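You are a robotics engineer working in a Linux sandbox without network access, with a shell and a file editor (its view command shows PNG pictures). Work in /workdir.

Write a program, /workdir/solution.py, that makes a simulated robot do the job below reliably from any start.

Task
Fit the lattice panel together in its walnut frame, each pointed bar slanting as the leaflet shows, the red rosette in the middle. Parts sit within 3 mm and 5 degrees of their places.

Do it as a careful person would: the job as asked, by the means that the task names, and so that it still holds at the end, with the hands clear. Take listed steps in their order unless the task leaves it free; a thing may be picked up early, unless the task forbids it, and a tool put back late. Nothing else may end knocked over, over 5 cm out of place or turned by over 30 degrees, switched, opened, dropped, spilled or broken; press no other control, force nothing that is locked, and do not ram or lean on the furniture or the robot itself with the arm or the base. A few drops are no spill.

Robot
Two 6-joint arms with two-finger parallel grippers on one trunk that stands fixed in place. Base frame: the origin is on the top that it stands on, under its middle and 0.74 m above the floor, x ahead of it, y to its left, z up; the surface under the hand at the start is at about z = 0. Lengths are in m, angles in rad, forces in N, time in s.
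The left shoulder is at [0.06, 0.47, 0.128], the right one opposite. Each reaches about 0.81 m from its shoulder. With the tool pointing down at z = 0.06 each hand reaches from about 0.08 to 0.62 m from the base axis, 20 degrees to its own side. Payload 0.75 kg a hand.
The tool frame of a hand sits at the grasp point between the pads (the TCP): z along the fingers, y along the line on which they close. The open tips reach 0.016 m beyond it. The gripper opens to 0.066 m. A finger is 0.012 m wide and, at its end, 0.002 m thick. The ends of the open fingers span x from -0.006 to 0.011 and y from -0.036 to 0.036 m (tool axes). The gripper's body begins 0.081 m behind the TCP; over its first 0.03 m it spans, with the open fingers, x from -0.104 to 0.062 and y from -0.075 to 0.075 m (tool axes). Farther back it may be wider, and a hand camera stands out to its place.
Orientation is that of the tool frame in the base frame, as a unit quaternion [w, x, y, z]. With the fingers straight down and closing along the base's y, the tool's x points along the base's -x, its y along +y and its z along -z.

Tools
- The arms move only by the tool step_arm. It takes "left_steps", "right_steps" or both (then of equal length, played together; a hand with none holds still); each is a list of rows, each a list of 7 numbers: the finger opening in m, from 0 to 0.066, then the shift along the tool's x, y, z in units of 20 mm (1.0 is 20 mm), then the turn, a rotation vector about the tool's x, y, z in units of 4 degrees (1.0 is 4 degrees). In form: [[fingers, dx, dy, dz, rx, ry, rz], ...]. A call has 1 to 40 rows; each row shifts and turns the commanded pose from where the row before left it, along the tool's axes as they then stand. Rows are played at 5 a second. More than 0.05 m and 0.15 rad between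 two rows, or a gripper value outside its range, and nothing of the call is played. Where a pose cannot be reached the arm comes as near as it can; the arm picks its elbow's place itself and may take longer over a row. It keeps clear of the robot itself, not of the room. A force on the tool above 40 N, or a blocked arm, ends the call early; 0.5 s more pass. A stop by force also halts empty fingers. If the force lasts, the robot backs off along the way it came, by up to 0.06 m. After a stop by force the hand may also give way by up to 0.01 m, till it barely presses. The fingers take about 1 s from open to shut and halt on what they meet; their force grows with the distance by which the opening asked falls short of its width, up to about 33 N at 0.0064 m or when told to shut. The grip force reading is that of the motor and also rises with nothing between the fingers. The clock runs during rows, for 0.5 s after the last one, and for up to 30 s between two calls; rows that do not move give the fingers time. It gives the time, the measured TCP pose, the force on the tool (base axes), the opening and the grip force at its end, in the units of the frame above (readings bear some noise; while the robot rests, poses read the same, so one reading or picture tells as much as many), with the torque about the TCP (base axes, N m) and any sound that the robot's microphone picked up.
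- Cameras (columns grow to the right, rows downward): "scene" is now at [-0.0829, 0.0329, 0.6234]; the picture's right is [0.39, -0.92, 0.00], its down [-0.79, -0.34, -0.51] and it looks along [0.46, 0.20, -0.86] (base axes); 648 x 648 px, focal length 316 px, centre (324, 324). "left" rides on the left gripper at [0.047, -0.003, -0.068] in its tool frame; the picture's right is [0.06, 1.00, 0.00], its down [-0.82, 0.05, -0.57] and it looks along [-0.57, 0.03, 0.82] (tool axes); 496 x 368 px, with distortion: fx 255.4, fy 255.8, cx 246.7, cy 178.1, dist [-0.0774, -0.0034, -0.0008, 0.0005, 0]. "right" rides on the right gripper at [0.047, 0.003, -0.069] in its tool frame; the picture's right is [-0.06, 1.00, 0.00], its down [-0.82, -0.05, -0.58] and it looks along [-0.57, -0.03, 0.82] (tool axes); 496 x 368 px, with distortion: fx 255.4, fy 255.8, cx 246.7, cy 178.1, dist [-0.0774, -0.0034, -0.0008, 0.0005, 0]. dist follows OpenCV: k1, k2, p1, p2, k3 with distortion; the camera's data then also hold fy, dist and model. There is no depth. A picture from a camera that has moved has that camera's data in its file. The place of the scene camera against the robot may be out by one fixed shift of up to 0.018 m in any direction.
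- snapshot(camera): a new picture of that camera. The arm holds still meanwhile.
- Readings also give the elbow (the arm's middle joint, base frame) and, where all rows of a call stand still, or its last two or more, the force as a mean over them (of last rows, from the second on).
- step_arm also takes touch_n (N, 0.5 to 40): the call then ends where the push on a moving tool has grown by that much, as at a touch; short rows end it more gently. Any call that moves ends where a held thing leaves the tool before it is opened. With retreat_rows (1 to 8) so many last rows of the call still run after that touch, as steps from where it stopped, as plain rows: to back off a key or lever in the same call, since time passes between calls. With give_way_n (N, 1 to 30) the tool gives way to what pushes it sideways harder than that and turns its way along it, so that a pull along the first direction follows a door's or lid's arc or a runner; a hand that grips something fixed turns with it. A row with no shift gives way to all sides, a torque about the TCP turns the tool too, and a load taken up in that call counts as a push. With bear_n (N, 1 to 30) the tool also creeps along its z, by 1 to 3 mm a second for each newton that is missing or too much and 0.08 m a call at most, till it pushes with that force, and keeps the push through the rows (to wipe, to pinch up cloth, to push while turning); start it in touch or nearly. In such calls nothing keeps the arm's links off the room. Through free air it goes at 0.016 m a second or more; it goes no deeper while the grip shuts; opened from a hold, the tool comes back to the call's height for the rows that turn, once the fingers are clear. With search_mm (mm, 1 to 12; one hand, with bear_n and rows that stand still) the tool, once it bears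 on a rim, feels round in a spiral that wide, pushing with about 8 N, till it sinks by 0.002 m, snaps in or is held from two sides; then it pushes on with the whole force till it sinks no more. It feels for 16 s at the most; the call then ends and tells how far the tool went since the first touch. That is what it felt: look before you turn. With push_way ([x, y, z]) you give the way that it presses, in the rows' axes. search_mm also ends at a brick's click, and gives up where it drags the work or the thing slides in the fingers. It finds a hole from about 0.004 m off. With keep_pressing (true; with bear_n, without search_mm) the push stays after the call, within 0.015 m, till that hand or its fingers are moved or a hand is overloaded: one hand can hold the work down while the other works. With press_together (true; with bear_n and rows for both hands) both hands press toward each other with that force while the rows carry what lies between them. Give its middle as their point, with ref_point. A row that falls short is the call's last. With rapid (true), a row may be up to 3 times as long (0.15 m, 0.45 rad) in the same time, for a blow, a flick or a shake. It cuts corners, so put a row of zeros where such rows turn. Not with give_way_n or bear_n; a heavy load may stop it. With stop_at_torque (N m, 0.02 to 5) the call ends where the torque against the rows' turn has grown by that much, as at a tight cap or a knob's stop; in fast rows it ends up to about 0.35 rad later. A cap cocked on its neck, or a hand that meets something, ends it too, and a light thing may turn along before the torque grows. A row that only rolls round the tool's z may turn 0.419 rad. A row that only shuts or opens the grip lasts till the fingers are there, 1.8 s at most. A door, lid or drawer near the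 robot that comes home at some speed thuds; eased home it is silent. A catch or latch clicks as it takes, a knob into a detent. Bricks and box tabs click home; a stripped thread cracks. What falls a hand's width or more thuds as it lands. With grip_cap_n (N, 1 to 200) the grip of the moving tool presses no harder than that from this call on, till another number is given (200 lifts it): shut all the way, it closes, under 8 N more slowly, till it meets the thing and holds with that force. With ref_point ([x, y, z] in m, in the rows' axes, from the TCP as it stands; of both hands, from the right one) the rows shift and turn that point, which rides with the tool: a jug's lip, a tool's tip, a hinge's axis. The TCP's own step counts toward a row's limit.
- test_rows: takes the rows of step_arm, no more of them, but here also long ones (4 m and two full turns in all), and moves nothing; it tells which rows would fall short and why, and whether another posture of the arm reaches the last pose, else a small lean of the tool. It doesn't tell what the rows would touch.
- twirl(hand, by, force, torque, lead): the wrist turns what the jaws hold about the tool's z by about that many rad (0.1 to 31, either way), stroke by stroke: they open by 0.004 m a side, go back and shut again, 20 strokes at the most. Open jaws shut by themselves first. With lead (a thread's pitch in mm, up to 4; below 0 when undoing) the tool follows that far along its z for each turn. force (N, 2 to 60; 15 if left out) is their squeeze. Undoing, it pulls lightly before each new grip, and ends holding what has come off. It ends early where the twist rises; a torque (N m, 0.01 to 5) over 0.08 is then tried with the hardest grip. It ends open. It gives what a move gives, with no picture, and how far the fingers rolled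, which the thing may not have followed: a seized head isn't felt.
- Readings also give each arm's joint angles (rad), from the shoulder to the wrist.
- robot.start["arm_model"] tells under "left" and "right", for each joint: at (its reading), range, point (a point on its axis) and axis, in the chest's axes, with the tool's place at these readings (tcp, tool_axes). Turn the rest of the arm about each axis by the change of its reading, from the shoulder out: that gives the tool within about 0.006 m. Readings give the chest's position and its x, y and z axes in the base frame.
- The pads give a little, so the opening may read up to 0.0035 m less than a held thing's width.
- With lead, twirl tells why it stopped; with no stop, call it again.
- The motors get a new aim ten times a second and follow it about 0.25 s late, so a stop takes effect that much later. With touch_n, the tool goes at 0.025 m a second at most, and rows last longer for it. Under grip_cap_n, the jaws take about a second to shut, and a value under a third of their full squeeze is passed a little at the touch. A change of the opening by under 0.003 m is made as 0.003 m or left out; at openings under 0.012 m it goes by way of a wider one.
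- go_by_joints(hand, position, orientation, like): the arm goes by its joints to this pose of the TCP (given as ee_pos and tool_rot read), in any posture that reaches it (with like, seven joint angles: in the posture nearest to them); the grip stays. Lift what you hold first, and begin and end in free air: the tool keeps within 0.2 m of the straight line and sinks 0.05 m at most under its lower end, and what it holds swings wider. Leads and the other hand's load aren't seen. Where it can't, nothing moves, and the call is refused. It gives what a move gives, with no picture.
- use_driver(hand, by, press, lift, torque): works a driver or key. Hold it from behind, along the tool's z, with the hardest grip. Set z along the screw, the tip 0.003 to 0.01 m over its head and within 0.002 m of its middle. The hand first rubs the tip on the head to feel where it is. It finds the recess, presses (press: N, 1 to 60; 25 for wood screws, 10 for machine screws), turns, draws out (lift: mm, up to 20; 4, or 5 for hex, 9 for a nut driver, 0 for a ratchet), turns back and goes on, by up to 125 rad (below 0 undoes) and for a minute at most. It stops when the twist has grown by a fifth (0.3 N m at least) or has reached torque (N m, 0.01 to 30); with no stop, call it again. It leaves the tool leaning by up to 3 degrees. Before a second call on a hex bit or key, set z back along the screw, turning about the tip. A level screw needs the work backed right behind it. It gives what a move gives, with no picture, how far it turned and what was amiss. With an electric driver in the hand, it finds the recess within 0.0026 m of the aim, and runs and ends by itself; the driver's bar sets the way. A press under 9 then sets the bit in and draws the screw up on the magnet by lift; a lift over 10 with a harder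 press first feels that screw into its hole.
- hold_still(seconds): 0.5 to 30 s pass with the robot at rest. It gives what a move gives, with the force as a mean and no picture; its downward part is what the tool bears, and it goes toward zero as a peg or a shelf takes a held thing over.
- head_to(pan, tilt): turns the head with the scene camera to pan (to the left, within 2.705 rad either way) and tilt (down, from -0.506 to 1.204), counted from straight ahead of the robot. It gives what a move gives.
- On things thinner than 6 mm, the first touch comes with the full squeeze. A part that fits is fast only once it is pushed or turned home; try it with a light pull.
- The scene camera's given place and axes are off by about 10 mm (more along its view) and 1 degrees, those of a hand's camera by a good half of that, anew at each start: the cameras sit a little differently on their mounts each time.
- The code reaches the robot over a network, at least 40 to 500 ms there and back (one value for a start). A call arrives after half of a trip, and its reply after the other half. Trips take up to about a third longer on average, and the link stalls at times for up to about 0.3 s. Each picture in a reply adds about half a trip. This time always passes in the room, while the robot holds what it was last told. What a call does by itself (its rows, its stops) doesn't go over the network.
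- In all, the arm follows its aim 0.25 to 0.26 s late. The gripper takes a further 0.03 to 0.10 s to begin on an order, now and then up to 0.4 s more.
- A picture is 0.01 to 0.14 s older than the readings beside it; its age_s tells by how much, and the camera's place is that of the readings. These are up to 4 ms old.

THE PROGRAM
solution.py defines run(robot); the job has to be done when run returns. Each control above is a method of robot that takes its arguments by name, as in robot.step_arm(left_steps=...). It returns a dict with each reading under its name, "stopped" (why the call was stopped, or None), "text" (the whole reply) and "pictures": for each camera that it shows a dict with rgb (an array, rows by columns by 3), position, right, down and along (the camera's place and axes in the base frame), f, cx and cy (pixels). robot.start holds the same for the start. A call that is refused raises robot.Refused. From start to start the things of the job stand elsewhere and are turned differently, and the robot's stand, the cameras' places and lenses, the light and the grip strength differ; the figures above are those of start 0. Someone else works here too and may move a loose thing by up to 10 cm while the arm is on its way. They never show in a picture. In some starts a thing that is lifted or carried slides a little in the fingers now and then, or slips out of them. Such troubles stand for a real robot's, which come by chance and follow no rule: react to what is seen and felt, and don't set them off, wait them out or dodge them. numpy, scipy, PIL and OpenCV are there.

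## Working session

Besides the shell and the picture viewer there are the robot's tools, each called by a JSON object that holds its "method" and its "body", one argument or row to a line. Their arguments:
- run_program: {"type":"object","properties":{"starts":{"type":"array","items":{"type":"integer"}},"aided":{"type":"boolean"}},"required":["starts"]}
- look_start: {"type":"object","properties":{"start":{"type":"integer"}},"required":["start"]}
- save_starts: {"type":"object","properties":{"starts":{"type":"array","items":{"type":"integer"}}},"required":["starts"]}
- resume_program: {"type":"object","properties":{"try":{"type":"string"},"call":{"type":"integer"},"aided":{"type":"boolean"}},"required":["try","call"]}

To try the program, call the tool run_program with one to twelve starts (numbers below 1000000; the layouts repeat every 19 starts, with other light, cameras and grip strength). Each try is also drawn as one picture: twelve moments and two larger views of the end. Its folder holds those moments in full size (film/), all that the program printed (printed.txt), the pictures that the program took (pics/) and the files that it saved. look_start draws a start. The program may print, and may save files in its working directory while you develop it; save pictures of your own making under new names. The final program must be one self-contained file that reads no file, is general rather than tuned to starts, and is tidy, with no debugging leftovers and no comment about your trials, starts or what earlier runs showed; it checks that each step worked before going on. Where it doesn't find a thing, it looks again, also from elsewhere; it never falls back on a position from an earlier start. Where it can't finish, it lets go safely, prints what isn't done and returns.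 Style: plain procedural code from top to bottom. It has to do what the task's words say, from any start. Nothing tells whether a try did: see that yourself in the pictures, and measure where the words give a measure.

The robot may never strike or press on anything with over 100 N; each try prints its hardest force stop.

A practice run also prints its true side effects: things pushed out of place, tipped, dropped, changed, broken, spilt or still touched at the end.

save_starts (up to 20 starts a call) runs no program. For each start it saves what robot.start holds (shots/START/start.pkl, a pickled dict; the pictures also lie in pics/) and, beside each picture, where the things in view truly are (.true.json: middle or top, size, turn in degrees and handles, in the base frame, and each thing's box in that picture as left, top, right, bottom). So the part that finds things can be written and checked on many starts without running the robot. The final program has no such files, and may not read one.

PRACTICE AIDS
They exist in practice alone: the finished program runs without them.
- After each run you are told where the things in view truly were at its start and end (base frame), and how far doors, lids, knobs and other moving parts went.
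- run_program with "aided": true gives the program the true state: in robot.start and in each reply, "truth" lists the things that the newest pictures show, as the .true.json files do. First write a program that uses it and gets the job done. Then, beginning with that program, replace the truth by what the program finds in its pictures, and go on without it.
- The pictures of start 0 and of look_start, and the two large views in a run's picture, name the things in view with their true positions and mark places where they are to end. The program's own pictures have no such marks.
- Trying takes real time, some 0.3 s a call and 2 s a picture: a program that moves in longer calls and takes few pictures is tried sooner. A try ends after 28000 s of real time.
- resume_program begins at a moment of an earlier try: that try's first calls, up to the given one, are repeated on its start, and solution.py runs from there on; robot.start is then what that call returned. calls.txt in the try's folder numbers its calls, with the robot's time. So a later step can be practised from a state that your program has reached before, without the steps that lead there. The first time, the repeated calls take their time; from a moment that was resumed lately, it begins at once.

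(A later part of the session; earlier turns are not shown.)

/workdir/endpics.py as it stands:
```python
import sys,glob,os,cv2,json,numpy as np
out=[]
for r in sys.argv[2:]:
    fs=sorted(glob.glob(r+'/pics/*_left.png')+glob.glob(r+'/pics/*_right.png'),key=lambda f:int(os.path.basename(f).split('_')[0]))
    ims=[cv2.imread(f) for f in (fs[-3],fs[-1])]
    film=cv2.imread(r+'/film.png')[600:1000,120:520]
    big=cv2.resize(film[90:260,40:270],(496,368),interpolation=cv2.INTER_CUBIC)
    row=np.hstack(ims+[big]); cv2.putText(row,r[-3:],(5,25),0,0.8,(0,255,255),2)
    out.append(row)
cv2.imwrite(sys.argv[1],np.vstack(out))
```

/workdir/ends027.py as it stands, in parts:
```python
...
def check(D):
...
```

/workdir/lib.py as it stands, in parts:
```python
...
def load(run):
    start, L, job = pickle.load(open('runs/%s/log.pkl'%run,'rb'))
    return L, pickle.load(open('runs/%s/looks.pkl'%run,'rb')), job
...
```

View /workdir/runs/028_start467/film.png

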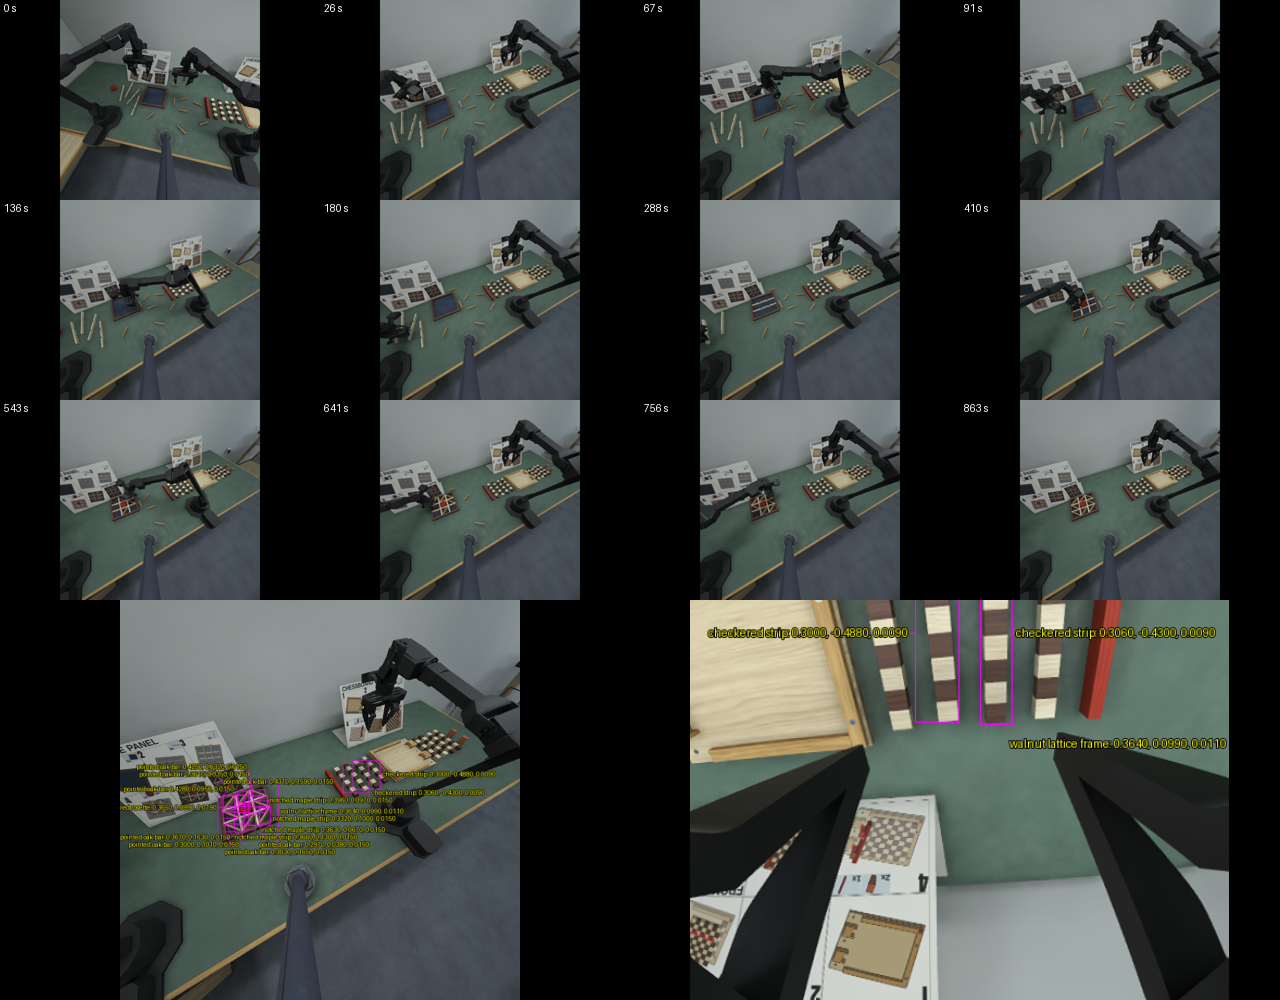

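View /workdir/v/end028.png

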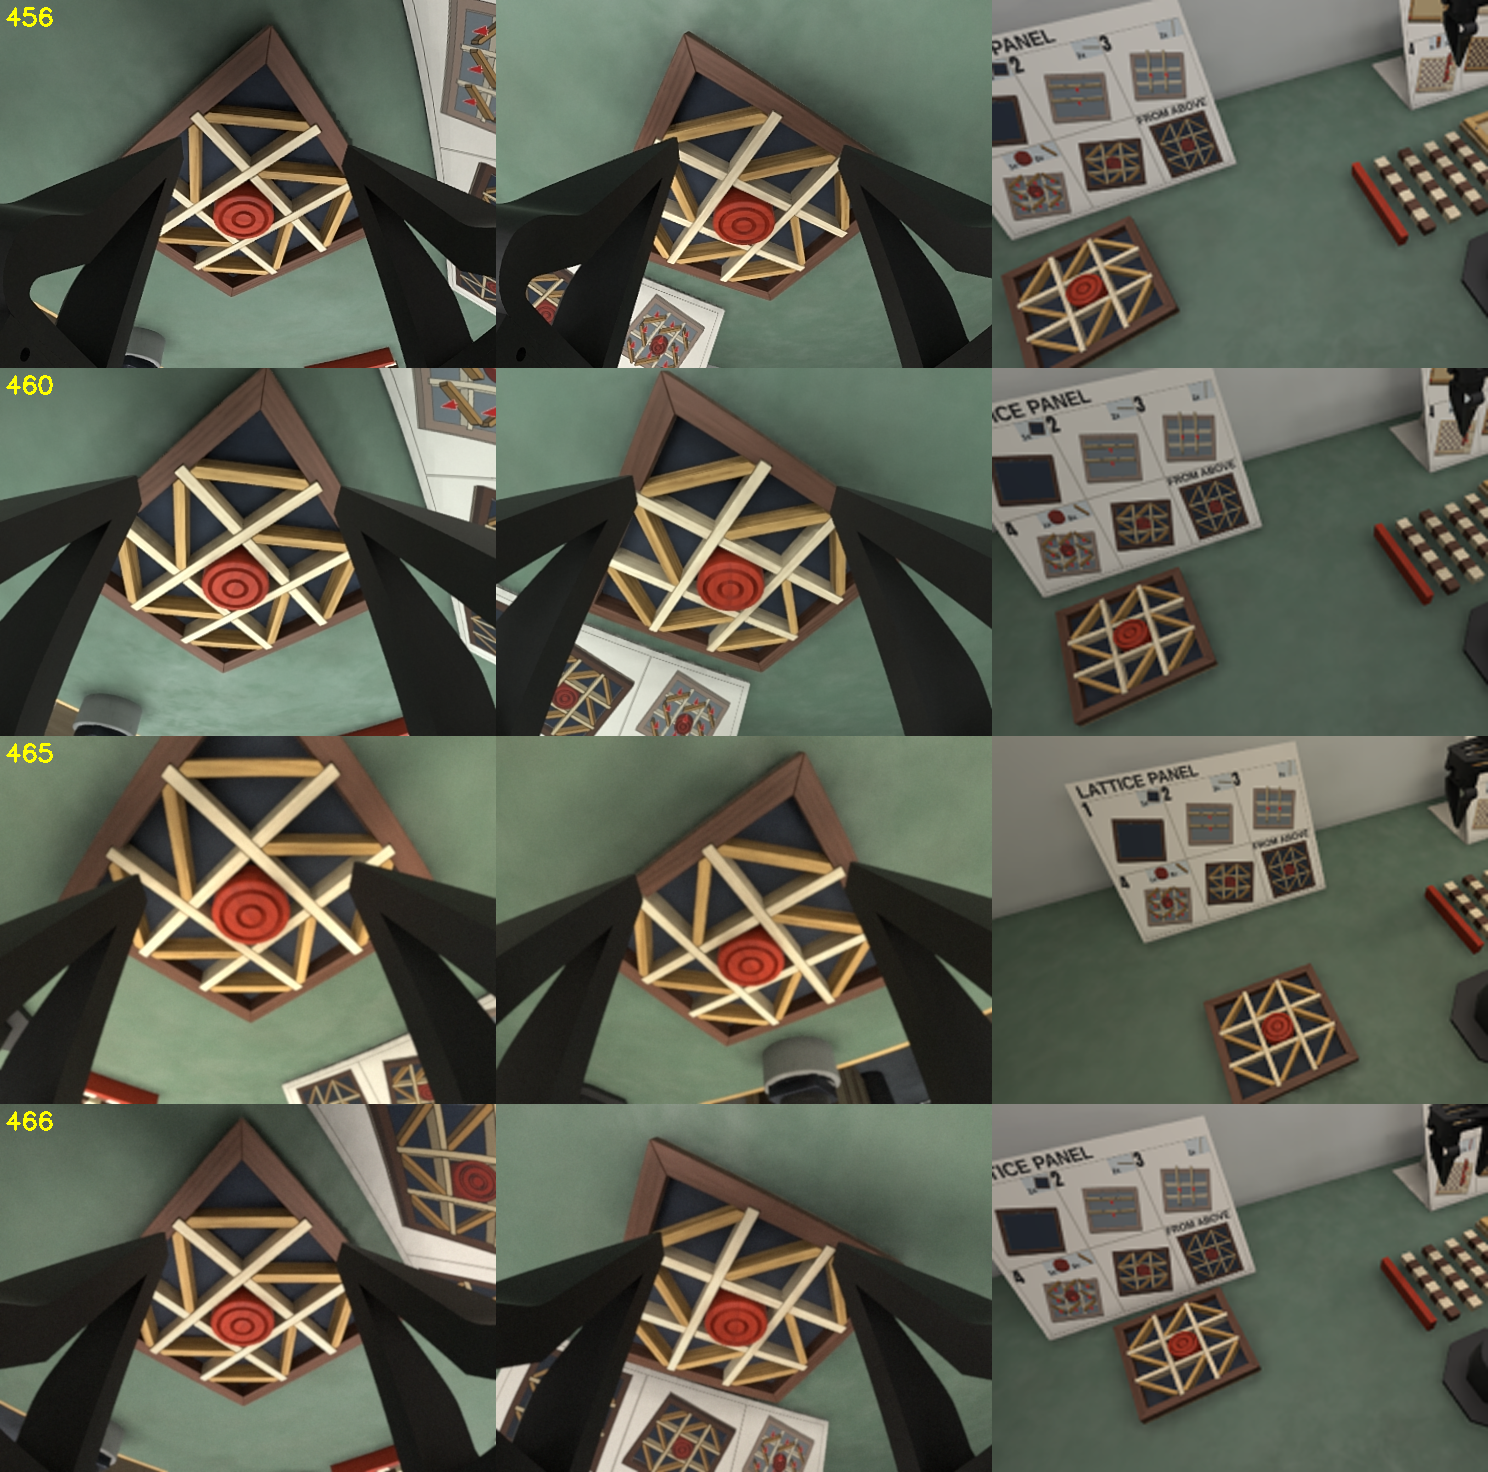

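```bash
cd /workdir; cat > around.py <<'E'
import sys,glob,os,cv2,json,numpy as np
# out run k before after : pictures around the k-th group of scene pictures
def num(f): return int(os.path.basename(f).split('_')[0])
rows=[]
for spec in sys.argv[2:]:
    r,k,b,a=spec.split(':'); k,b,a=int(k),int(b),int(a)
    fs=sorted(glob.glob(r+'/pics/*.png'),key=num); fs=[f for f in fs if num(f)>0]
    sc=[i for i,f in enumerate(fs) if 'scene' in f]
    i=sc[3*k]
    sel=fs[i-b:i]+[fs[i+1]]+fs[i+3:i+3+a]
    ims=[]
    for f in sel:
        im=cv2.imread(f)
        if 'scene' in f: im=im[150:420,130:494]
        im=cv2.resize(im,(330,245),interpolation=cv2.INTER_AREA)
        cv2.putText(im,r[-3:]+' '+os.path.basename(f)[:-4],(3,18),0,0.55,(0,255,255),2); ims.append(im)
    rows.append(np.hstack(ims))
cv2.imwrite(sys.argv[1],np.vstack(rows))
E
python3 around.py v/ar028.png runs/028_start456:2:4:0 runs/028_start457:2:4:0 runs/028_start462:2:4:0 runs/028_start462:3:4:0
python3 - <<'E'
import glob,os,json,cv2,numpy as np
fs=sorted(glob.glob('/workdir/runs/028_start467/pics/*.png'),key=lambda f:int(os.path.basename(f).split('_')[0]))
ims=[]
for f in fs[6:21]:
    j=json.load(open(f[:-3]+'json')); print(os.path.basename(f),np.round(j['position'],3))
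    im=cv2.resize(cv2.imread(f),(260,193),interpolation=cv2.INTER_AREA); cv2.putText(im,os.path.basename(f)[:-4],(3,18),0,0.55,(0,255,255),2); ims.append(im)
cv2.imwrite('/workdir/v/c467.png',np.vstack([np.hstack(ims[k:k+5]) for k in (0,5,10)]))
E
```

```text
012_left.png [0.212 0.301 0.232]
014_left.png [0.354 0.277 0.157]
017_left.png [0.456 0.244 0.214]
020_left.png [0.246 0.228 0.149]
022_left.png [0.173 0.147 0.218]
025_left.png [0.229 0.057 0.155]
028_left.png [0.199 0.33  0.172]
032_right.png [ 0.252 -0.054  0.23 ]
034_right.png [0.19  0.01  0.158]
037_right.png [ 0.164 -0.018  0.217]
039_right.png [ 0.256 -0.027  0.147]
042_right.png [ 0.323 -0.085  0.219]
044_right.png [ 0.313 -0.056  0.158]
047_right.png [ 0.228 -0.052  0.168]
051_scene.png [-0.081  0.038  0.627]
```

View /workdir/v/ar028.png

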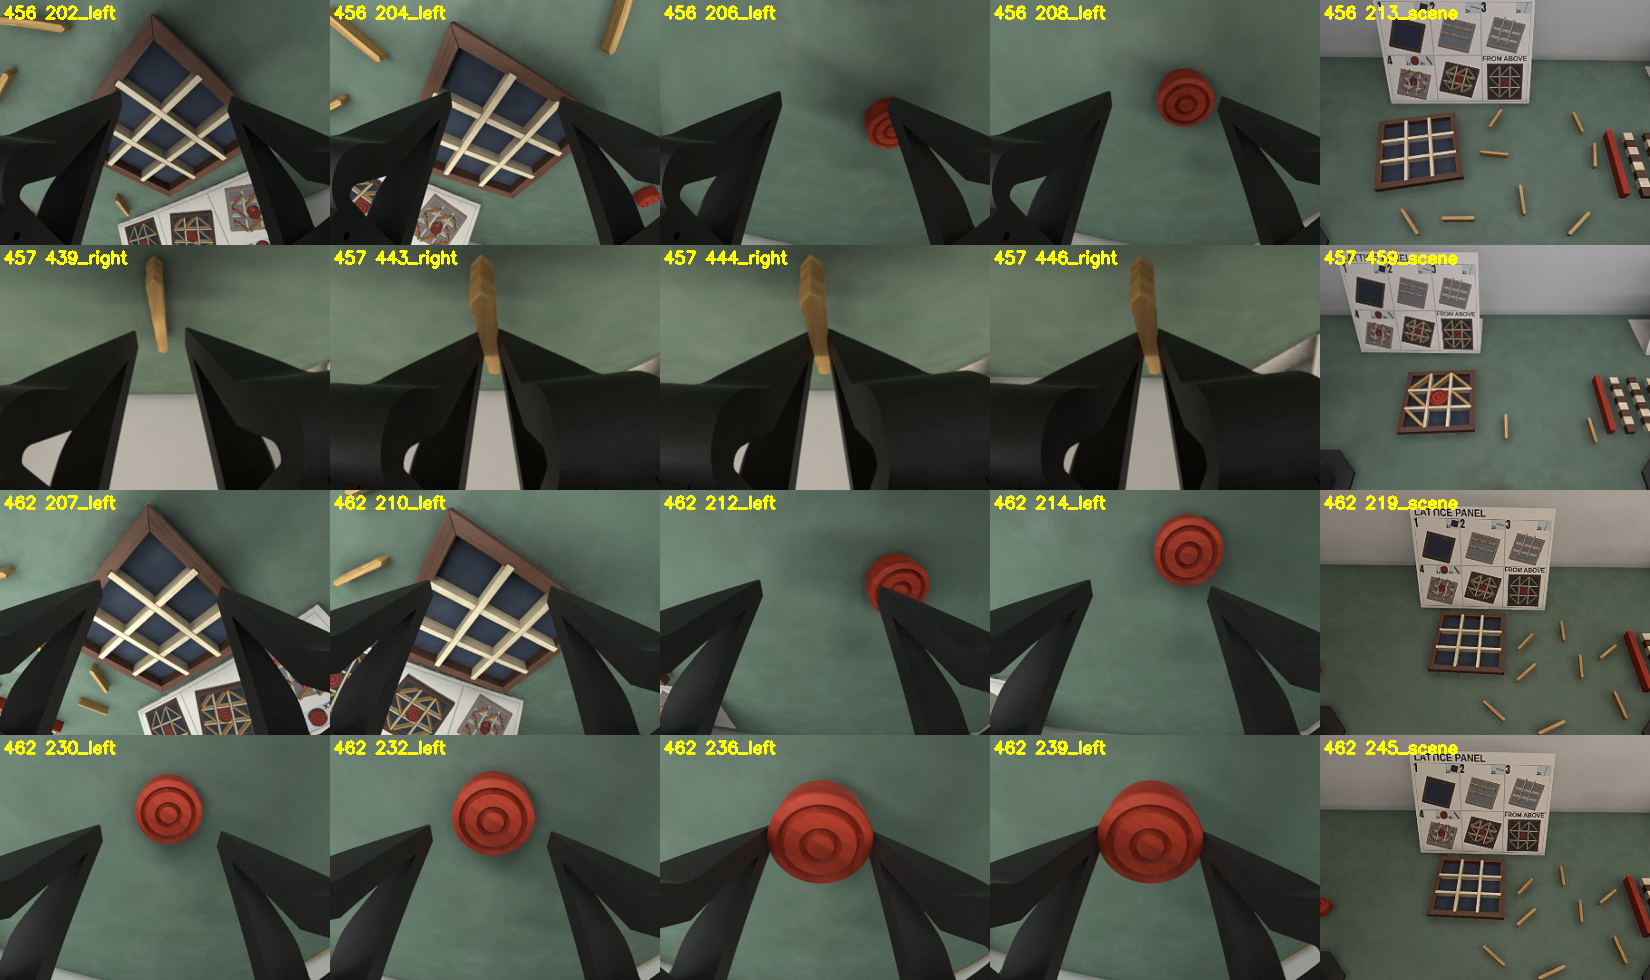

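View /workdir/v/c467.png

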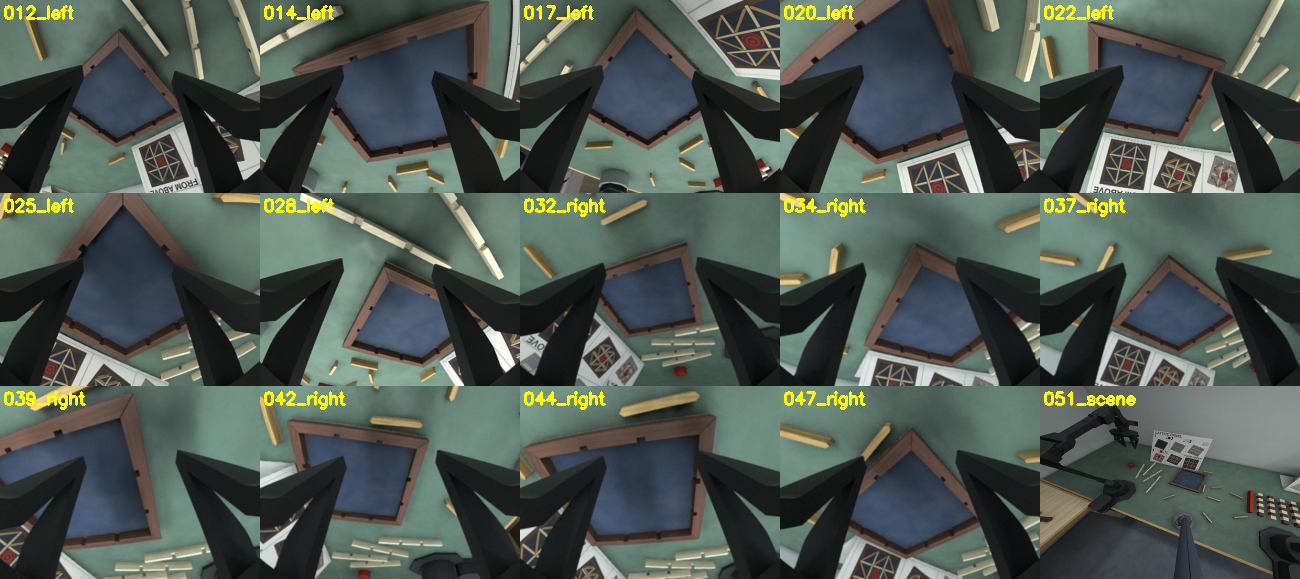

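{"method": "run_program", "body": {
  "starts": [468,469,470,471,472,473,474,475,476,477,478,479]
}}

```text
start 468: the program ran to its end; ended at 819 s after 471 calls; force stops 0; side effects: none; picture: runs/029_start468/film.png
truly, at the start (base frame, m): walnut lattice frame middle [0.33, 0.15, 0.011], turned -90.0 degrees; notched maple strip middle [0.383, 0.314, 0.009], turned 5.0 degrees; notched maple strip middle [0.252, 0.39, 0.009], turned -2.0 degrees; notched maple strip middle [0.338, 0.279, 0.009], turned 0.0 degrees; notched maple strip middle [0.283, 0.454, 0.009], turned 4.0 degrees; pointed oak bar middle [0.168, 0.168, 0.009], turned -159.0 degrees; pointed oak bar middle [0.141, 0.082, 0.009], turned -127.0 degrees; pointed oak bar middle [0.19, -0.1, 0.009], turned -88.0 degrees; pointed oak bar middle [0.06, -0.077, 0.009], turned -152.0 degrees; pointed oak bar middle [0.366, -0.151, 0.009], turned 67.0 degrees; pointed oak bar middle [0.47, -0.131, 0.009], turned -34.0 degrees; pointed oak bar middle [0.306, -0.02, 0.009], turned -9.0 degrees; pointed oak bar middle [0.433, -0.009, 0.009], turned -43.0 degrees; red rosette middle [0.503, 0.486, 0.013], turned 129.0 degrees; red caul middle [0.305, -0.315, 0.015], turned -90.0 degrees; leaflet middle [0.606, 0.15, 0.133], turned -89.0 degrees
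truly, at the end (base frame, m): walnut lattice frame middle [0.341, 0.147, 0.011], turned -91.0 degrees; notched maple strip middle [0.309, 0.147, 0.015], turned -91.0 degrees; notched maple strip middle [0.341, 0.178, 0.015], turned 179.0 degrees; notched maple strip middle [0.373, 0.146, 0.015], turned -91.0 degrees; notched maple strip middle [0.34, 0.115, 0.015], turned 179.0 degrees; pointed oak bar middle [0.406, 0.209, 0.015], turned 134.0 degrees; pointed oak bar middle [0.405, 0.146, 0.015], turned -46.0 degrees; pointed oak bar middle [0.342, 0.21, 0.015], turned -137.0 degrees; pointed oak bar middle [0.275, 0.084, 0.015], turned 134.0 degrees; pointed oak bar middle [0.34, 0.083, 0.015], turned 44.0 degrees; pointed oak bar middle [0.403, 0.082, 0.015], turned 43.0 degrees; pointed oak bar middle [0.277, 0.148, 0.015], turned -46.0 degrees; pointed oak bar middle [0.279, 0.211, 0.015], turned -136.0 degrees; red rosette middle [0.341, 0.147, 0.019], turned -33.0 degrees; checkered strip middle [0.3, -0.488, 0.009], turned -90.0 degrees; checkered strip middle [0.306, -0.43, 0.009], turned 90.0 degrees
The panel is complete.

start 469: the program ran to its end; ended at 719 s after 477 calls; force stops 0; side effects: none; picture: runs/029_start469/film.png
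truly, at the start (base frame, m): walnut lattice frame middle [0.341, 0.041, 0.011], turned 1.0 degrees; notched maple strip middle [0.291, 0.185, 0.009], turned 179.0 degrees; notched maple strip middle [0.268, 0.299, 0.009], turned -6.0 degrees; notched maple strip middle [0.253, 0.233, 0.009], turned 7.0 degrees; notched maple strip middle [0.288, 0.372, 0.009], turned 2.0 degrees; pointed oak bar middle [0.101, 0.043, 0.009], turned 2.0 degrees; pointed oak bar middle [0.192, 0.031, 0.009], turned 73.0 degrees; pointed oak bar middle [0.416, -0.126, 0.009], turned -51.0 degrees; pointed oak bar middle [0.356, -0.293, 0.009], turned 131.0 degrees; pointed oak bar middle [0.446, -0.21, 0.009], turned -140.0 degrees; pointed oak bar middle [0.154, -0.171, 0.009], turned -103.0 degrees; pointed oak bar middle [0.266, -0.33, 0.009], turned -19.0 degrees; pointed oak bar middle [0.228, -0.208, 0.009], turned 150.0 degrees; red rosette middle [0.383, 0.431, 0.013], turned -108.0 degrees; leaflet middle [0.599, 0.116, 0.133], turned -84.0 degrees; red caul middle [0.305, -0.415, 0.015], turned -90.0 degrees
truly, at the end (base frame, m): 
The panel is complete.

start 470: the program ran to its end; ended at 723 s after 472 calls; force stops 0; side effects: none; picture: runs/029_start470/film.png
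truly, at the start (base frame, m): walnut lattice frame middle [0.343, 0.061, 0.011], turned -84.0 degrees; notched maple strip middle [0.302, 0.205, 0.009], turned -2.0 degrees; notched maple strip middle [0.307, 0.288, 0.009], turned 2.0 degrees; notched maple strip middle [0.351, 0.24, 0.009], turned -176.0 degrees; notched maple strip middle [0.312, 0.343, 0.009], turned -10.0 degrees; pointed oak bar middle [0.135, -0.111, 0.009], turned 156.0 degrees; pointed oak bar middle [0.335, -0.214, 0.009], turned -90.0 degrees; pointed oak bar middle [0.263, -0.31, 0.009], turned 172.0 degrees; pointed oak bar middle [0.204, -0.178, 0.009], turned 0.0 degrees; pointed oak bar middle [0.165, -0.007, 0.009], turned 56.0 degrees; pointed oak bar middle [0.4, -0.145, 0.009], turned 0.0 degrees; pointed oak bar middle [0.214, -0.245, 0.009], turned 67.0 degrees; pointed oak bar middle [0.447, -0.263, 0.009], turned -175.0 degrees; red rosette middle [0.366, 0.431, 0.013], turned 156.0 degrees; leaflet middle [0.585, -0.024, 0.133], turned -94.0 degrees; red caul middle [0.305, -0.415, 0.015], turned -90.0 degrees
truly, at the end (base frame, m): 
The panel is complete.

start 471: the program ran to its end; ended at 986 s after 537 calls; force stops 0; side effects: none; picture: runs/029_start471/film.png
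truly, at the start (base frame, m): walnut lattice frame middle [0.359, 0.156, 0.011], turned -81.0 degrees; notched maple strip middle [0.107, 0.151, 0.009], turned -121.0 degrees; notched maple strip middle [0.36, 0.356, 0.009], turned 9.0 degrees; notched maple strip middle [0.35, 0.307, 0.009], turned 4.0 degrees; notched maple strip middle [0.366, 0.434, 0.009], turned 1.0 degrees; pointed oak bar middle [0.372, -0.027, 0.009], turned 171.0 degrees; pointed oak bar middle [0.372, -0.306, 0.009], turned 25.0 degrees; pointed oak bar middle [0.483, -0.143, 0.009], turned 141.0 degrees; pointed oak bar middle [0.271, -0.17, 0.009], turned -127.0 degrees; pointed oak bar middle [0.102, 0.006, 0.009], turned 146.0 degrees; pointed oak bar middle [0.086, -0.133, 0.009], turned 163.0 degrees; pointed oak bar middle [0.198, 0.053, 0.009], turned -110.0 degrees; pointed oak bar middle [0.256, -0.245, 0.009], turned 7.0 degrees; red rosette middle [0.217, 0.463, 0.013], turned -85.0 degrees; red caul middle [0.305, -0.365, 0.015], turned -90.0 degrees; leaflet middle [0.607, 0.13, 0.133], turned -93.0 degrees
truly, at the end (base frame, m): walnut lattice frame middle [0.361, 0.165, 0.011], turned -81.0 degrees; notched maple strip middle [0.33, 0.16, 0.015], turned -81.0 degrees; notched maple strip middle [0.356, 0.197, 0.015], turned -171.0 degrees; notched maple strip middle [0.393, 0.17, 0.015], turned -81.0 degrees; notched maple strip middle [0.366, 0.134, 0.015], turned -171.0 degrees; pointed oak bar middle [0.351, 0.229, 0.015], turned 54.0 degrees; pointed oak bar middle [0.425, 0.175, 0.015], turned -36.0 degrees; pointed oak bar middle [0.309, 0.092, 0.015], turned -36.0 degrees; pointed oak bar middle [0.288, 0.219, 0.015], turned 54.0 degrees; pointed oak bar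 middle [0.298, 0.155, 0.015], turned 144.0 degrees; pointed oak bar middle [0.371, 0.102, 0.015], turned 54.0 degrees; pointed oak bar middle [0.414, 0.239, 0.015], turned 145.0 degrees; pointed oak bar middle [0.434, 0.112, 0.015], turned -126.0 degrees; red rosette middle [0.361, 0.166, 0.019], turned 150.0 degrees; checkered strip middle [0.306, -0.48, 0.009], turned 90.0 degrees; checkered strip middle [0.305, -0.422, 0.009], turned -90.0 degrees
The panel is complete.

start 472: the program ran to its end; ended at 801 s after 480 calls; force stops 0; side effects: none; picture: runs/029_start472/film.png
truly, at the start (base frame, m): walnut lattice frame middle [0.365, 0.039, 0.011], turned 170.0 degrees; notched maple strip middle [0.302, 0.202, 0.009], turned 8.0 degrees; notched maple strip middle [0.458, 0.288, 0.009], turned 16.0 degrees; notched maple strip middle [0.368, 0.399, 0.009], turned -3.0 degrees; notched maple strip middle [0.337, 0.344, 0.009], turned -3.0 degrees; pointed oak bar middle [0.139, -0.258, 0.009], turned 43.0 degrees; pointed oak bar middle [0.424, -0.317, 0.009], turned -121.0 degrees; pointed oak bar middle [0.186, 0.028, 0.009], turned -108.0 degrees; pointed oak bar middle [0.297, -0.214, 0.009], turned 6.0 degrees; pointed oak bar middle [0.247, -0.165, 0.009], turned 177.0 degrees; pointed oak bar middle [0.359, -0.156, 0.009], turned -140.0 degrees; pointed oak bar middle [0.127, -0.024, 0.009], turned 55.0 degrees; pointed oak bar middle [0.317, -0.281, 0.009], turned 34.0 degrees; red rosette middle [0.167, 0.333, 0.013], turned 64.0 degrees; leaflet middle [0.607, 0.026, 0.133], turned -90.0 degrees; red caul middle [0.305, -0.415, 0.015], turned -90.0 degrees
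truly, at the end (base frame, m): walnut lattice frame middle [0.361, 0.041, 0.011], turned 171.0 degrees; notched maple strip middle [0.33, 0.046, 0.015], turned 81.0 degrees; notched maple strip middle [0.366, 0.072, 0.015], turned -9.0 degrees; notched maple strip middle [0.393, 0.036, 0.015], turned -99.0 degrees; notched maple strip middle [0.356, 0.009, 0.015], turned -9.0 degrees; pointed oak bar middle [0.288, -0.012, 0.015], turned 126.0 degrees; pointed oak bar middle [0.372, 0.104, 0.015], turned -144.0 degrees; pointed oak bar middle [0.435, 0.094, 0.015], turned -53.0 degrees; pointed oak bar middle [0.351, -0.022, 0.015], turned -144.0 degrees; pointed oak bar middle [0.298, 0.05, 0.015], turned -54.0 degrees; pointed oak bar middle [0.415, -0.032, 0.015], turned -144.0 degrees; pointed oak bar middle [0.425, 0.03, 0.015], turned 126.0 degrees; pointed oak bar middle [0.309, 0.114, 0.015], turned -144.0 degrees; red rosette middle [0.361, 0.041, 0.019], turned -35.0 degrees; checkered strip middle [0.305, -0.472, 0.009], turned -90.0 degrees; red caul middle [0.305, -0.415, 0.015], turned -90.0 degrees
The panel is complete.

start 473: the program ran to its end; ended at 864 s after 569 calls; force stops 0; side effects: none; picture: runs/029_start473/film.png
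truly, at the start (base frame, m): walnut lattice frame middle [0.345, 0.04, 0.011], turned 89.0 degrees; notched maple strip middle [0.337, 0.361, 0.009], turned 66.0 degrees; notched maple strip middle [0.317, 0.203, 0.009], turned 6.0 degrees; notched maple strip middle [0.168, -0.077, 0.009], turned 99.0 degrees; notched maple strip middle [0.33, 0.245, 0.009], turned 0.0 degrees; pointed oak bar middle [0.327, -0.388, 0.009], turned 166.0 degrees; pointed oak bar middle [0.299, -0.193, 0.009], turned -44.0 degrees; pointed oak bar middle [0.412, -0.318, 0.009], turned 35.0 degrees; pointed oak bar middle [0.198, -0.452, 0.009], turned -24.0 degrees; pointed oak bar middle [0.25, -0.299, 0.009], turned -125.0 degrees; pointed oak bar middle [0.417, -0.163, 0.009], turned -125.0 degrees; pointed oak bar middle [0.336, -0.264, 0.009], turned 1.0 degrees; pointed oak bar middle [0.202, -0.361, 0.009], turned -171.0 degrees; red rosette middle [0.104, 0.304, 0.013], turned 99.0 degrees; leaflet middle [0.612, -0.089, 0.133], turned -90.0 degrees; red caul middle [0.305, -0.515, 0.015], turned -90.0 degrees
truly, at the end (base frame, m): walnut lattice frame middle [0.354, 0.046, 0.011], turned 88.0 degrees; notched maple strip middle [0.386, 0.045, 0.015], turned -92.0 degrees; notched maple strip middle [0.355, 0.078, 0.015], turned -2.0 degrees; notched maple strip middle [0.322, 0.047, 0.015], turned 88.0 degrees; notched maple strip middle [0.353, 0.014, 0.015], turned -2.0 degrees; pointed oak bar middle [0.29, 0.048, 0.015], turned -47.0 degrees; pointed oak bar middle [0.356, 0.11, 0.015], turned 43.0 degrees; pointed oak bar middle [0.416, -0.02, 0.015], turned 43.0 degrees; pointed oak bar middle [0.418, 0.044, 0.015], turned 133.0 degrees; pointed oak bar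 middle [0.352, -0.018, 0.015], turned -137.0 degrees; pointed oak bar middle [0.292, 0.112, 0.015], turned -136.0 degrees; pointed oak bar middle [0.288, -0.016, 0.015], turned 133.0 degrees; pointed oak bar middle [0.42, 0.107, 0.015], turned 133.0 degrees; red rosette middle [0.354, 0.046, 0.019], turned 30.0 degrees; red caul middle [0.305, -0.515, 0.015], turned -90.0 degrees; checkered strip middle [0.305, -0.572, 0.009], turned -90.0 degrees
The panel is complete.

start 474: the program ran to its end; ended at 796 s after 472 calls; force stops 0; side effects: none; picture: runs/029_start474/film.png
truly, at the start (base frame, m): walnut lattice frame middle [0.346, 0.007, 0.011], turned -92.0 degrees; notched maple strip middle [0.165, 0.187, 0.009], turned 114.0 degrees; notched maple strip middle [0.362, 0.249, 0.009], turned -8.0 degrees; notched maple strip middle [0.372, 0.2, 0.009], turned 0.0 degrees; notched maple strip middle [0.439, 0.314, 0.009], turned -13.0 degrees; pointed oak bar middle [0.103, -0.11, 0.009], turned 59.0 degrees; pointed oak bar middle [0.318, -0.209, 0.009], turned -1.0 degrees; pointed oak bar middle [0.14, -0.332, 0.009], turned -137.0 degrees; pointed oak bar middle [0.279, -0.326, 0.009], turned -146.0 degrees; pointed oak bar middle [0.297, -0.127, 0.009], turned -4.0 degrees; pointed oak bar middle [0.414, -0.18, 0.009], turned 28.0 degrees; pointed oak bar middle [0.123, 0.039, 0.009], turned 18.0 degrees; pointed oak bar middle [0.219, -0.206, 0.009], turned 127.0 degrees; red rosette middle [0.396, 0.421, 0.013], turned 77.0 degrees; leaflet middle [0.615, -0.022, 0.133], turned -89.0 degrees; red caul middle [0.305, -0.465, 0.015], turned -90.0 degrees
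truly, at the end (base frame, m): walnut lattice frame middle [0.341, 0.009, 0.011], turned -93.0 degrees; notched maple strip middle [0.31, 0.011, 0.015], turned 87.0 degrees; notched maple strip middle [0.34, -0.023, 0.015], turned -3.0 degrees; notched maple strip middle [0.373, 0.007, 0.015], turned -93.0 degrees; notched maple strip middle [0.343, 0.041, 0.015], turned -3.0 degrees; pointed oak bar middle [0.282, 0.076, 0.015], turned -138.0 degrees; pointed oak bar middle [0.338, -0.055, 0.015], turned 42.0 degrees; pointed oak bar middle [0.277, 0.012, 0.015], turned 132.0 degrees; pointed oak bar middle [0.402, -0.059, 0.015], turned -138.0 degrees; pointed oak bar middle [0.409, 0.069, 0.015], turned -48.0 degrees; pointed oak bar middle [0.345, 0.073, 0.015], turned 42.0 degrees; pointed oak bar middle [0.405, 0.005, 0.015], turned 132.0 degrees; pointed oak bar middle [0.274, -0.052, 0.015], turned -48.0 degrees; red rosette middle [0.341, 0.008, 0.019], turned 7.0 degrees; red caul middle [0.305, -0.465, 0.015], turned -90.0 degrees; checkered strip middle [0.305, -0.522, 0.009], turned -90.0 degrees
The panel is complete.

start 475: the program ran to its end; ended at 852 s after 530 calls; force stops 0; side effects: none; picture: runs/029_start475/film.png
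truly, at the start (base frame, m): walnut lattice frame middle [0.337, 0.203, 0.011], turned 101.0 degrees; notched maple strip middle [0.216, 0.636, 0.009], turned -163.0 degrees; notched maple strip middle [0.366, 0.378, 0.009], turned 13.0 degrees; notched maple strip middle [0.545, 0.456, 0.009], turned 14.0 degrees; notched maple strip middle [0.314, 0.429, 0.009], turned 2.0 degrees; pointed oak bar middle [0.141, -0.193, 0.009], turned 133.0 degrees; pointed oak bar middle [0.151, 0.085, 0.009], turned -89.0 degrees; pointed oak bar middle [0.199, -0.065, 0.009], turned 5.0 degrees; pointed oak bar middle [0.328, -0.265, 0.009], turned 171.0 degrees; pointed oak bar middle [0.143, 0.194, 0.009], turned -141.0 degrees; pointed oak bar middle [0.331, 0.003, 0.009], turned 83.0 degrees; pointed oak bar middle [0.441, -0.239, 0.009], turned -169.0 degrees; pointed oak bar middle [0.452, -0.001, 0.009], turned -28.0 degrees; red rosette middle [0.223, 0.516, 0.013], turned -49.0 degrees; checkered strip middle [0.306, -0.43, 0.009], turned 90.0 degrees; checkered strip middle [0.3, -0.488, 0.009], turned -90.0 degrees
truly, at the end (base frame, m): 
The panel is complete.

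start 476: the program ran to its end; ended at 780 s after 486 calls; force stops 0; side effects: none; picture: runs/029_start476/film.png
truly, at the start (base frame, m): walnut lattice frame middle [0.305, 0.176, 0.011], turned -86.0 degrees; notched maple strip middle [0.346, 0.312, 0.009], turned 0.0 degrees; notched maple strip middle [0.271, 0.4, 0.009], turned -13.0 degrees; notched maple strip middle [0.401, 0.349, 0.009], turned -3.0 degrees; notched maple strip middle [0.391, 0.469, 0.009], turned -2.0 degrees; pointed oak bar middle [0.513, 0.012, 0.009], turned -19.0 degrees; pointed oak bar middle [0.372, -0.025, 0.009], turned 142.0 degrees; pointed oak bar middle [0.216, -0.263, 0.009], turned 4.0 degrees; pointed oak bar middle [0.434, -0.177, 0.009], turned -173.0 degrees; pointed oak bar middle [0.376, -0.255, 0.009], turned 157.0 degrees; pointed oak bar middle [0.281, -0.194, 0.009], turned 17.0 degrees; pointed oak bar middle [0.213, 0.013, 0.009], turned 10.0 degrees; pointed oak bar middle [0.312, -0.012, 0.009], turned 98.0 degrees; red rosette middle [0.411, 0.53, 0.013], turned -147.0 degrees; red caul middle [0.305, -0.315, 0.015], turned -90.0 degrees; checkered strip middle [0.305, -0.372, 0.009], turned -90.0 degrees
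truly, at the end (base frame, m): walnut lattice frame middle [0.313, 0.173, 0.011], turned -90.0 degrees; notched maple strip middle [0.281, 0.174, 0.015], turned -90.0 degrees; notched maple strip middle [0.313, 0.142, 0.015], turned 180.0 degrees; notched maple strip middle [0.345, 0.173, 0.015], turned -90.0 degrees; notched maple strip middle [0.313, 0.206, 0.015], turned 180.0 degrees; pointed oak bar middle [0.249, 0.239, 0.015], turned -136.0 degrees; pointed oak bar middle [0.313, 0.238, 0.015], turned 45.0 degrees; pointed oak bar middle [0.377, 0.174, 0.015], turned -45.0 degrees; pointed oak bar middle [0.312, 0.11, 0.015], turned -136.0 degrees; pointed oak bar middle [0.376, 0.109, 0.015], turned -135.0 degrees; pointed oak bar middle [0.248, 0.11, 0.015], turned 135.0 degrees; pointed oak bar middle [0.377, 0.238, 0.015], turned -45.0 degrees; pointed oak bar middle [0.249, 0.174, 0.015], turned 135.0 degrees; red rosette middle [0.313, 0.174, 0.019], turned 56.0 degrees; checkered strip middle [0.3, -0.488, 0.009], turned -90.0 degrees; checkered strip middle [0.306, -0.43, 0.009], turned 90.0 degrees
The panel is complete.

start 477: the program ran to its end; ended at 839 s after 499 calls; force stops 0; side effects: none; picture: runs/029_start477/film.png
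truly, at the start (base frame, m): walnut lattice frame middle [0.353, -0.079, 0.011], turned -177.0 degrees; notched maple strip middle [0.217, 0.156, 0.009], turned 8.0 degrees; notched maple strip middle [0.321, 0.221, 0.009], turned 0.0 degrees; notched maple strip middle [0.254, 0.089, 0.009], turned -173.0 degrees; notched maple strip middle [0.349, 0.268, 0.009], turned -13.0 degrees; pointed oak bar middle [0.176, -0.127, 0.009], turned 14.0 degrees; pointed oak bar middle [0.128, -0.045, 0.009], turned -166.0 degrees; pointed oak bar middle [0.462, -0.453, 0.009], turned 124.0 degrees; pointed oak bar middle [0.254, -0.248, 0.009], turned 34.0 degrees; pointed oak bar middle [0.422, -0.27, 0.009], turned 41.0 degrees; pointed oak bar middle [0.042, -0.26, 0.009], turned 54.0 degrees; pointed oak bar middle [0.293, -0.335, 0.009], turned 24.0 degrees; pointed oak bar middle [0.539, -0.336, 0.009], turned 158.0 degrees; red rosette middle [0.194, 0.357, 0.013], turned -176.0 degrees; leaflet middle [0.592, 0.08, 0.133], turned -91.0 degrees; red caul middle [0.305, -0.515, 0.015], turned -90.0 degrees
truly, at the end (base frame, m): walnut lattice frame middle [0.35, -0.077, 0.011], turned -176.0 degrees; notched maple strip middle [0.382, -0.075, 0.015], turned 94.0 degrees; notched maple strip middle [0.352, -0.109, 0.015], turned -176.0 degrees; notched maple strip middle [0.318, -0.079, 0.015], turned -87.0 degrees; notched maple strip middle [0.348, -0.046, 0.015], turned 4.0 degrees; pointed oak bar middle [0.414, -0.073, 0.015], turned -42.0 degrees; pointed oak bar middle [0.41, -0.01, 0.015], turned -41.0 degrees; pointed oak bar middle [0.282, -0.017, 0.015], turned 49.0 degrees; pointed oak bar middle [0.29, -0.145, 0.015], turned 138.0 degrees; pointed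 oak bar middle [0.346, -0.013, 0.015], turned 49.0 degrees; pointed oak bar middle [0.354, -0.14, 0.015], turned 49.0 degrees; pointed oak bar middle [0.418, -0.137, 0.015], turned 48.0 degrees; pointed oak bar middle [0.286, -0.081, 0.015], turned 139.0 degrees; red rosette middle [0.35, -0.078, 0.019], turned -60.0 degrees; red caul middle [0.305, -0.515, 0.015], turned -90.0 degrees; checkered strip middle [0.305, -0.572, 0.009], turned -90.0 degrees
The panel is complete.

start 478: the program ran to its end; ended at 914 s after 542 calls; force stops 0; side effects: none; picture: runs/029_start478/film.png
truly, at the start (base frame, m): walnut lattice frame middle [0.347, -0.002, 0.011], turned -94.0 degrees; notched maple strip middle [0.359, 0.209, 0.009], turned 0.0 degrees; notched maple strip middle [0.355, 0.245, 0.009], turned 7.0 degrees; notched maple strip middle [0.138, 0.027, 0.009], turned -79.0 degrees; notched maple strip middle [0.35, 0.163, 0.009], turned -13.0 degrees; pointed oak bar middle [0.26, -0.198, 0.009], turned -47.0 degrees; pointed oak bar middle [0.052, -0.233, 0.009], turned -47.0 degrees; pointed oak bar middle [0.461, -0.362, 0.009], turned -174.0 degrees; pointed oak bar middle [0.354, -0.303, 0.009], turned -127.0 degrees; pointed oak bar middle [0.257, -0.294, 0.009], turned -119.0 degrees; pointed oak bar middle [0.349, -0.205, 0.009], turned 64.0 degrees; pointed oak bar middle [0.444, -0.247, 0.009], turned 123.0 degrees; pointed oak bar middle [0.21, -0.413, 0.009], turned 30.0 degrees; red rosette middle [0.341, 0.403, 0.013], turned -39.0 degrees; red caul middle [0.305, -0.465, 0.015], turned -90.0 degrees; checkered strip middle [0.305, -0.522, 0.009], turned -90.0 degrees
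truly, at the end (base frame, m): 
The panel is complete.

start 479: the program ran to its end; ended at 730 s after 489 calls; force stops 0; side effects: none; picture: runs/029_start479/film.png
truly, at the start (base frame, m): walnut lattice frame middle [0.362, 0.126, 0.011], turned -88.0 degrees; notched maple strip middle [0.163, 0.23, 0.009], turned -92.0 degrees; notched maple strip middle [0.371, 0.344, 0.009], turned 5.0 degrees; notched maple strip middle [0.292, 0.261, 0.009], turned 3.0 degrees; notched maple strip middle [0.343, 0.394, 0.009], turned -5.0 degrees; pointed oak bar middle [0.278, -0.116, 0.009], turned 104.0 degrees; pointed oak bar middle [0.138, -0.246, 0.009], turned -156.0 degrees; pointed oak bar middle [0.43, -0.053, 0.009], turned -10.0 degrees; pointed oak bar middle [0.141, 0.078, 0.009], turned -38.0 degrees; pointed oak bar middle [0.134, -0.074, 0.009], turned 89.0 degrees; pointed oak bar middle [0.268, -0.246, 0.009], turned 75.0 degrees; pointed oak bar middle [0.329, -0.236, 0.009], turned -100.0 degrees; pointed oak bar middle [0.411, -0.168, 0.009], turned -146.0 degrees; red rosette middle [0.216, 0.486, 0.013], turned -171.0 degrees; red caul middle [0.305, -0.365, 0.015], turned -90.0 degrees; leaflet middle [0.616, 0.053, 0.133], turned -90.0 degrees
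truly, at the end (base frame, m): walnut lattice frame middle [0.365, 0.117, 0.011], turned -89.0 degrees; notched maple strip middle [0.333, 0.116, 0.015], turned -89.0 degrees; notched maple strip middle [0.366, 0.085, 0.015], turned 1.0 degrees; notched maple strip middle [0.397, 0.118, 0.015], turned -88.0 degrees; notched maple strip middle [0.364, 0.149, 0.015], turned -179.0 degrees; pointed oak bar middle [0.363, 0.181, 0.015], turned 46.0 degrees; pointed oak bar middle [0.427, 0.182, 0.015], turned 137.0 degrees; pointed oak bar middle [0.299, 0.18, 0.015], turned -133.0 degrees; pointed oak bar middle [0.301, 0.116, 0.015], turned -43.0 degrees; pointed oak bar middle [0.429, 0.119, 0.015], turned 136.0 degrees; pointed oak bar middle [0.302, 0.051, 0.015], turned 136.0 degrees; pointed oak bar middle [0.43, 0.055, 0.015], turned -134.0 degrees; pointed oak bar middle [0.366, 0.054, 0.015], turned -134.0 degrees; red rosette middle [0.365, 0.117, 0.019], turned 34.0 degrees; checkered strip middle [0.306, -0.48, 0.009], turned 90.0 degrees; checkered strip middle [0.305, -0.422, 0.009], turned -90.0 degrees
The panel is complete.
```

```bash
cd /workdir; cat > ends029.py <<'E'
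from ends027 import check
z=.015
D={
468:([.341,.147,-91],[(.309,.147,z,-91),(.341,.178,z,179),(.373,.146,z,-91),(.34,.115,z,179)],[(.406,.209,z,134),(.405,.146,z,-46),(.342,.21,z,-137),(.275,.084,z,134),(.34,.083,z,44),(.403,.082,z,43),(.277,.148,z,-46),(.279,.211,z,-136)],(.341,.147)),
471:([.361,.165,-81],[(.33,.16,z,-81),(.356,.197,z,-171),(.393,.17,z,-81),(.366,.134,z,-171)],[(.351,.229,z,54),(.425,.175,z,-36),(.309,.092,z,-36),(.288,.219,z,54),(.298,.155,z,144),(.371,.102,z,54),(.414,.239,z,145),(.434,.112,z,-126)],(.361,.166)),
472:([.361,.041,171],[(.33,.046,z,81),(.366,.072,z,-9),(.393,.036,z,-99),(.356,.009,z,-9)],[(.288,-.012,z,126),(.372,.104,z,-144),(.435,.094,z,-53),(.351,-.022,z,-144),(.298,.05,z,-54),(.415,-.032,z,-144),(.425,.03,z,126),(.309,.114,z,-144)],(.361,.041)),
473:([.354,.046,88],[(.386,.045,z,-92),(.355,.078,z,-2),(.322,.047,z,88),(.353,.014,z,-2)],[(.29,.048,z,-47),(.356,.11,z,43),(.416,-.02,z,43),(.418,.044,z,133),(.352,-.018,z,-137),(.292,.112,z,-136),(.288,-.016,z,133),(.42,.107,z,133)],(.354,.046)),
474:([.341,.009,-93],[(.31,.011,z,87),(.34,-.023,z,-3),(.373,.007,z,-93),(.343,.041,z,-3)],[(.282,.076,z,-138),(.338,-.055,z,42),(.277,.012,z,132),(.402,-.059,z,-138),(.409,.069,z,-48),(.345,.073,z,42),(.405,.005,z,132),(.274,-.052,z,-48)],(.341,.008)),
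476:([.313,.173,-90],[(.281,.174,z,-90),(.313,.142,z,180),(.345,.173,z,-90),(.313,.206,z,180)],[(.249,.239,z,-136),(.313,.238,z,45),(.377,.174,z,-45),(.312,.11,z,-136),(.376,.109,z,-135),(.248,.11,z,135),(.377,.238,z,-45),(.249,.174,z,135)],(.313,.174)),
477:([.35,-.077,-176],[(.382,-.075,z,94),(.352,-.109,z,-176),(.318,-.079,z,-87),(.348,-.046,z,4)],[(.414,-.073,z,-42),(.41,-.01,z,-41),(.282,-.017,z,49),(.29,-.145,z,138),(.346,-.013,z,49),(.354,-.14,z,49),(.418,-.137,z,48),(.286,-.081,z,139)],(.35,-.078)),
479:([.365,.117,-89],[(.333,.116,z,-89),(.366,.085,z,1),(.397,.118,z,-88),(.364,.149,z,-179)],[(.363,.181,z,46),(.427,.182,z,137),(.299,.18,z,-133),(.301,.116,z,-43),(.429,.119,z,136),(.302,.051,z,136),(.43,.055,z,-134),(.366,.054,z,-134)],(.365,.117)),
}
check(D)
E
python3 ends029.py; for r in runs/029_*; do echo $r head_to at: $(grep head_to $r/calls.txt | awk '{printf "%d ", $2}'); done; python3 endpics.py v/end029.png runs/029_start469 runs/029_start470 runs/029_start475 runs/029_start478
```

```text
468 worst xy 1.4 mm, turn 1 deg //\ \.\ \//
471 worst xy 1.2 mm, turn 1 deg //\ \.\ \//
472 worst xy 1.3 mm, turn 1 deg //\ \.\ \//
473 worst xy 0.8 mm, turn 1 deg //\ \.\ \//
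474 worst xy 1.6 mm, turn 0 deg //\ \.\ \//
476 worst xy 2.0 mm, turn 1 deg //\ \.\ \//
477 worst xy 1.4 mm, turn 1 deg //\ \.\ \//
479 worst xy 1.0 mm, turn 1 deg //\ \.\ \//
runs/029_start468 head_to at: 8 10 12 83 85 87
runs/029_start469 head_to at: 9 11 12 79 81 83
runs/029_start470 head_to at: 9 10 12 78 80 82
runs/029_start471 head_to at: 9 11 13 83 85 87 661 663 665 785 787 789
runs/029_start472 head_to at: 8 10 13 84 86 88
runs/029_start473 head_to at: 8 10 12 77 79 80 582 583 585
runs/029_start474 head_to at: 9 11 13 85 87 89
runs/029_start475 head_to at: 5 7 9 74 76 78
runs/029_start476 head_to at: 8 10 12 80 82 84
runs/029_start477 head_to at: 9 11 13 83 86 88
runs/029_start478 head_to at: 6 8 10 81 83 85 706 708 711
runs/029_start479 head_to at: 8 10 12 77 79 81
```

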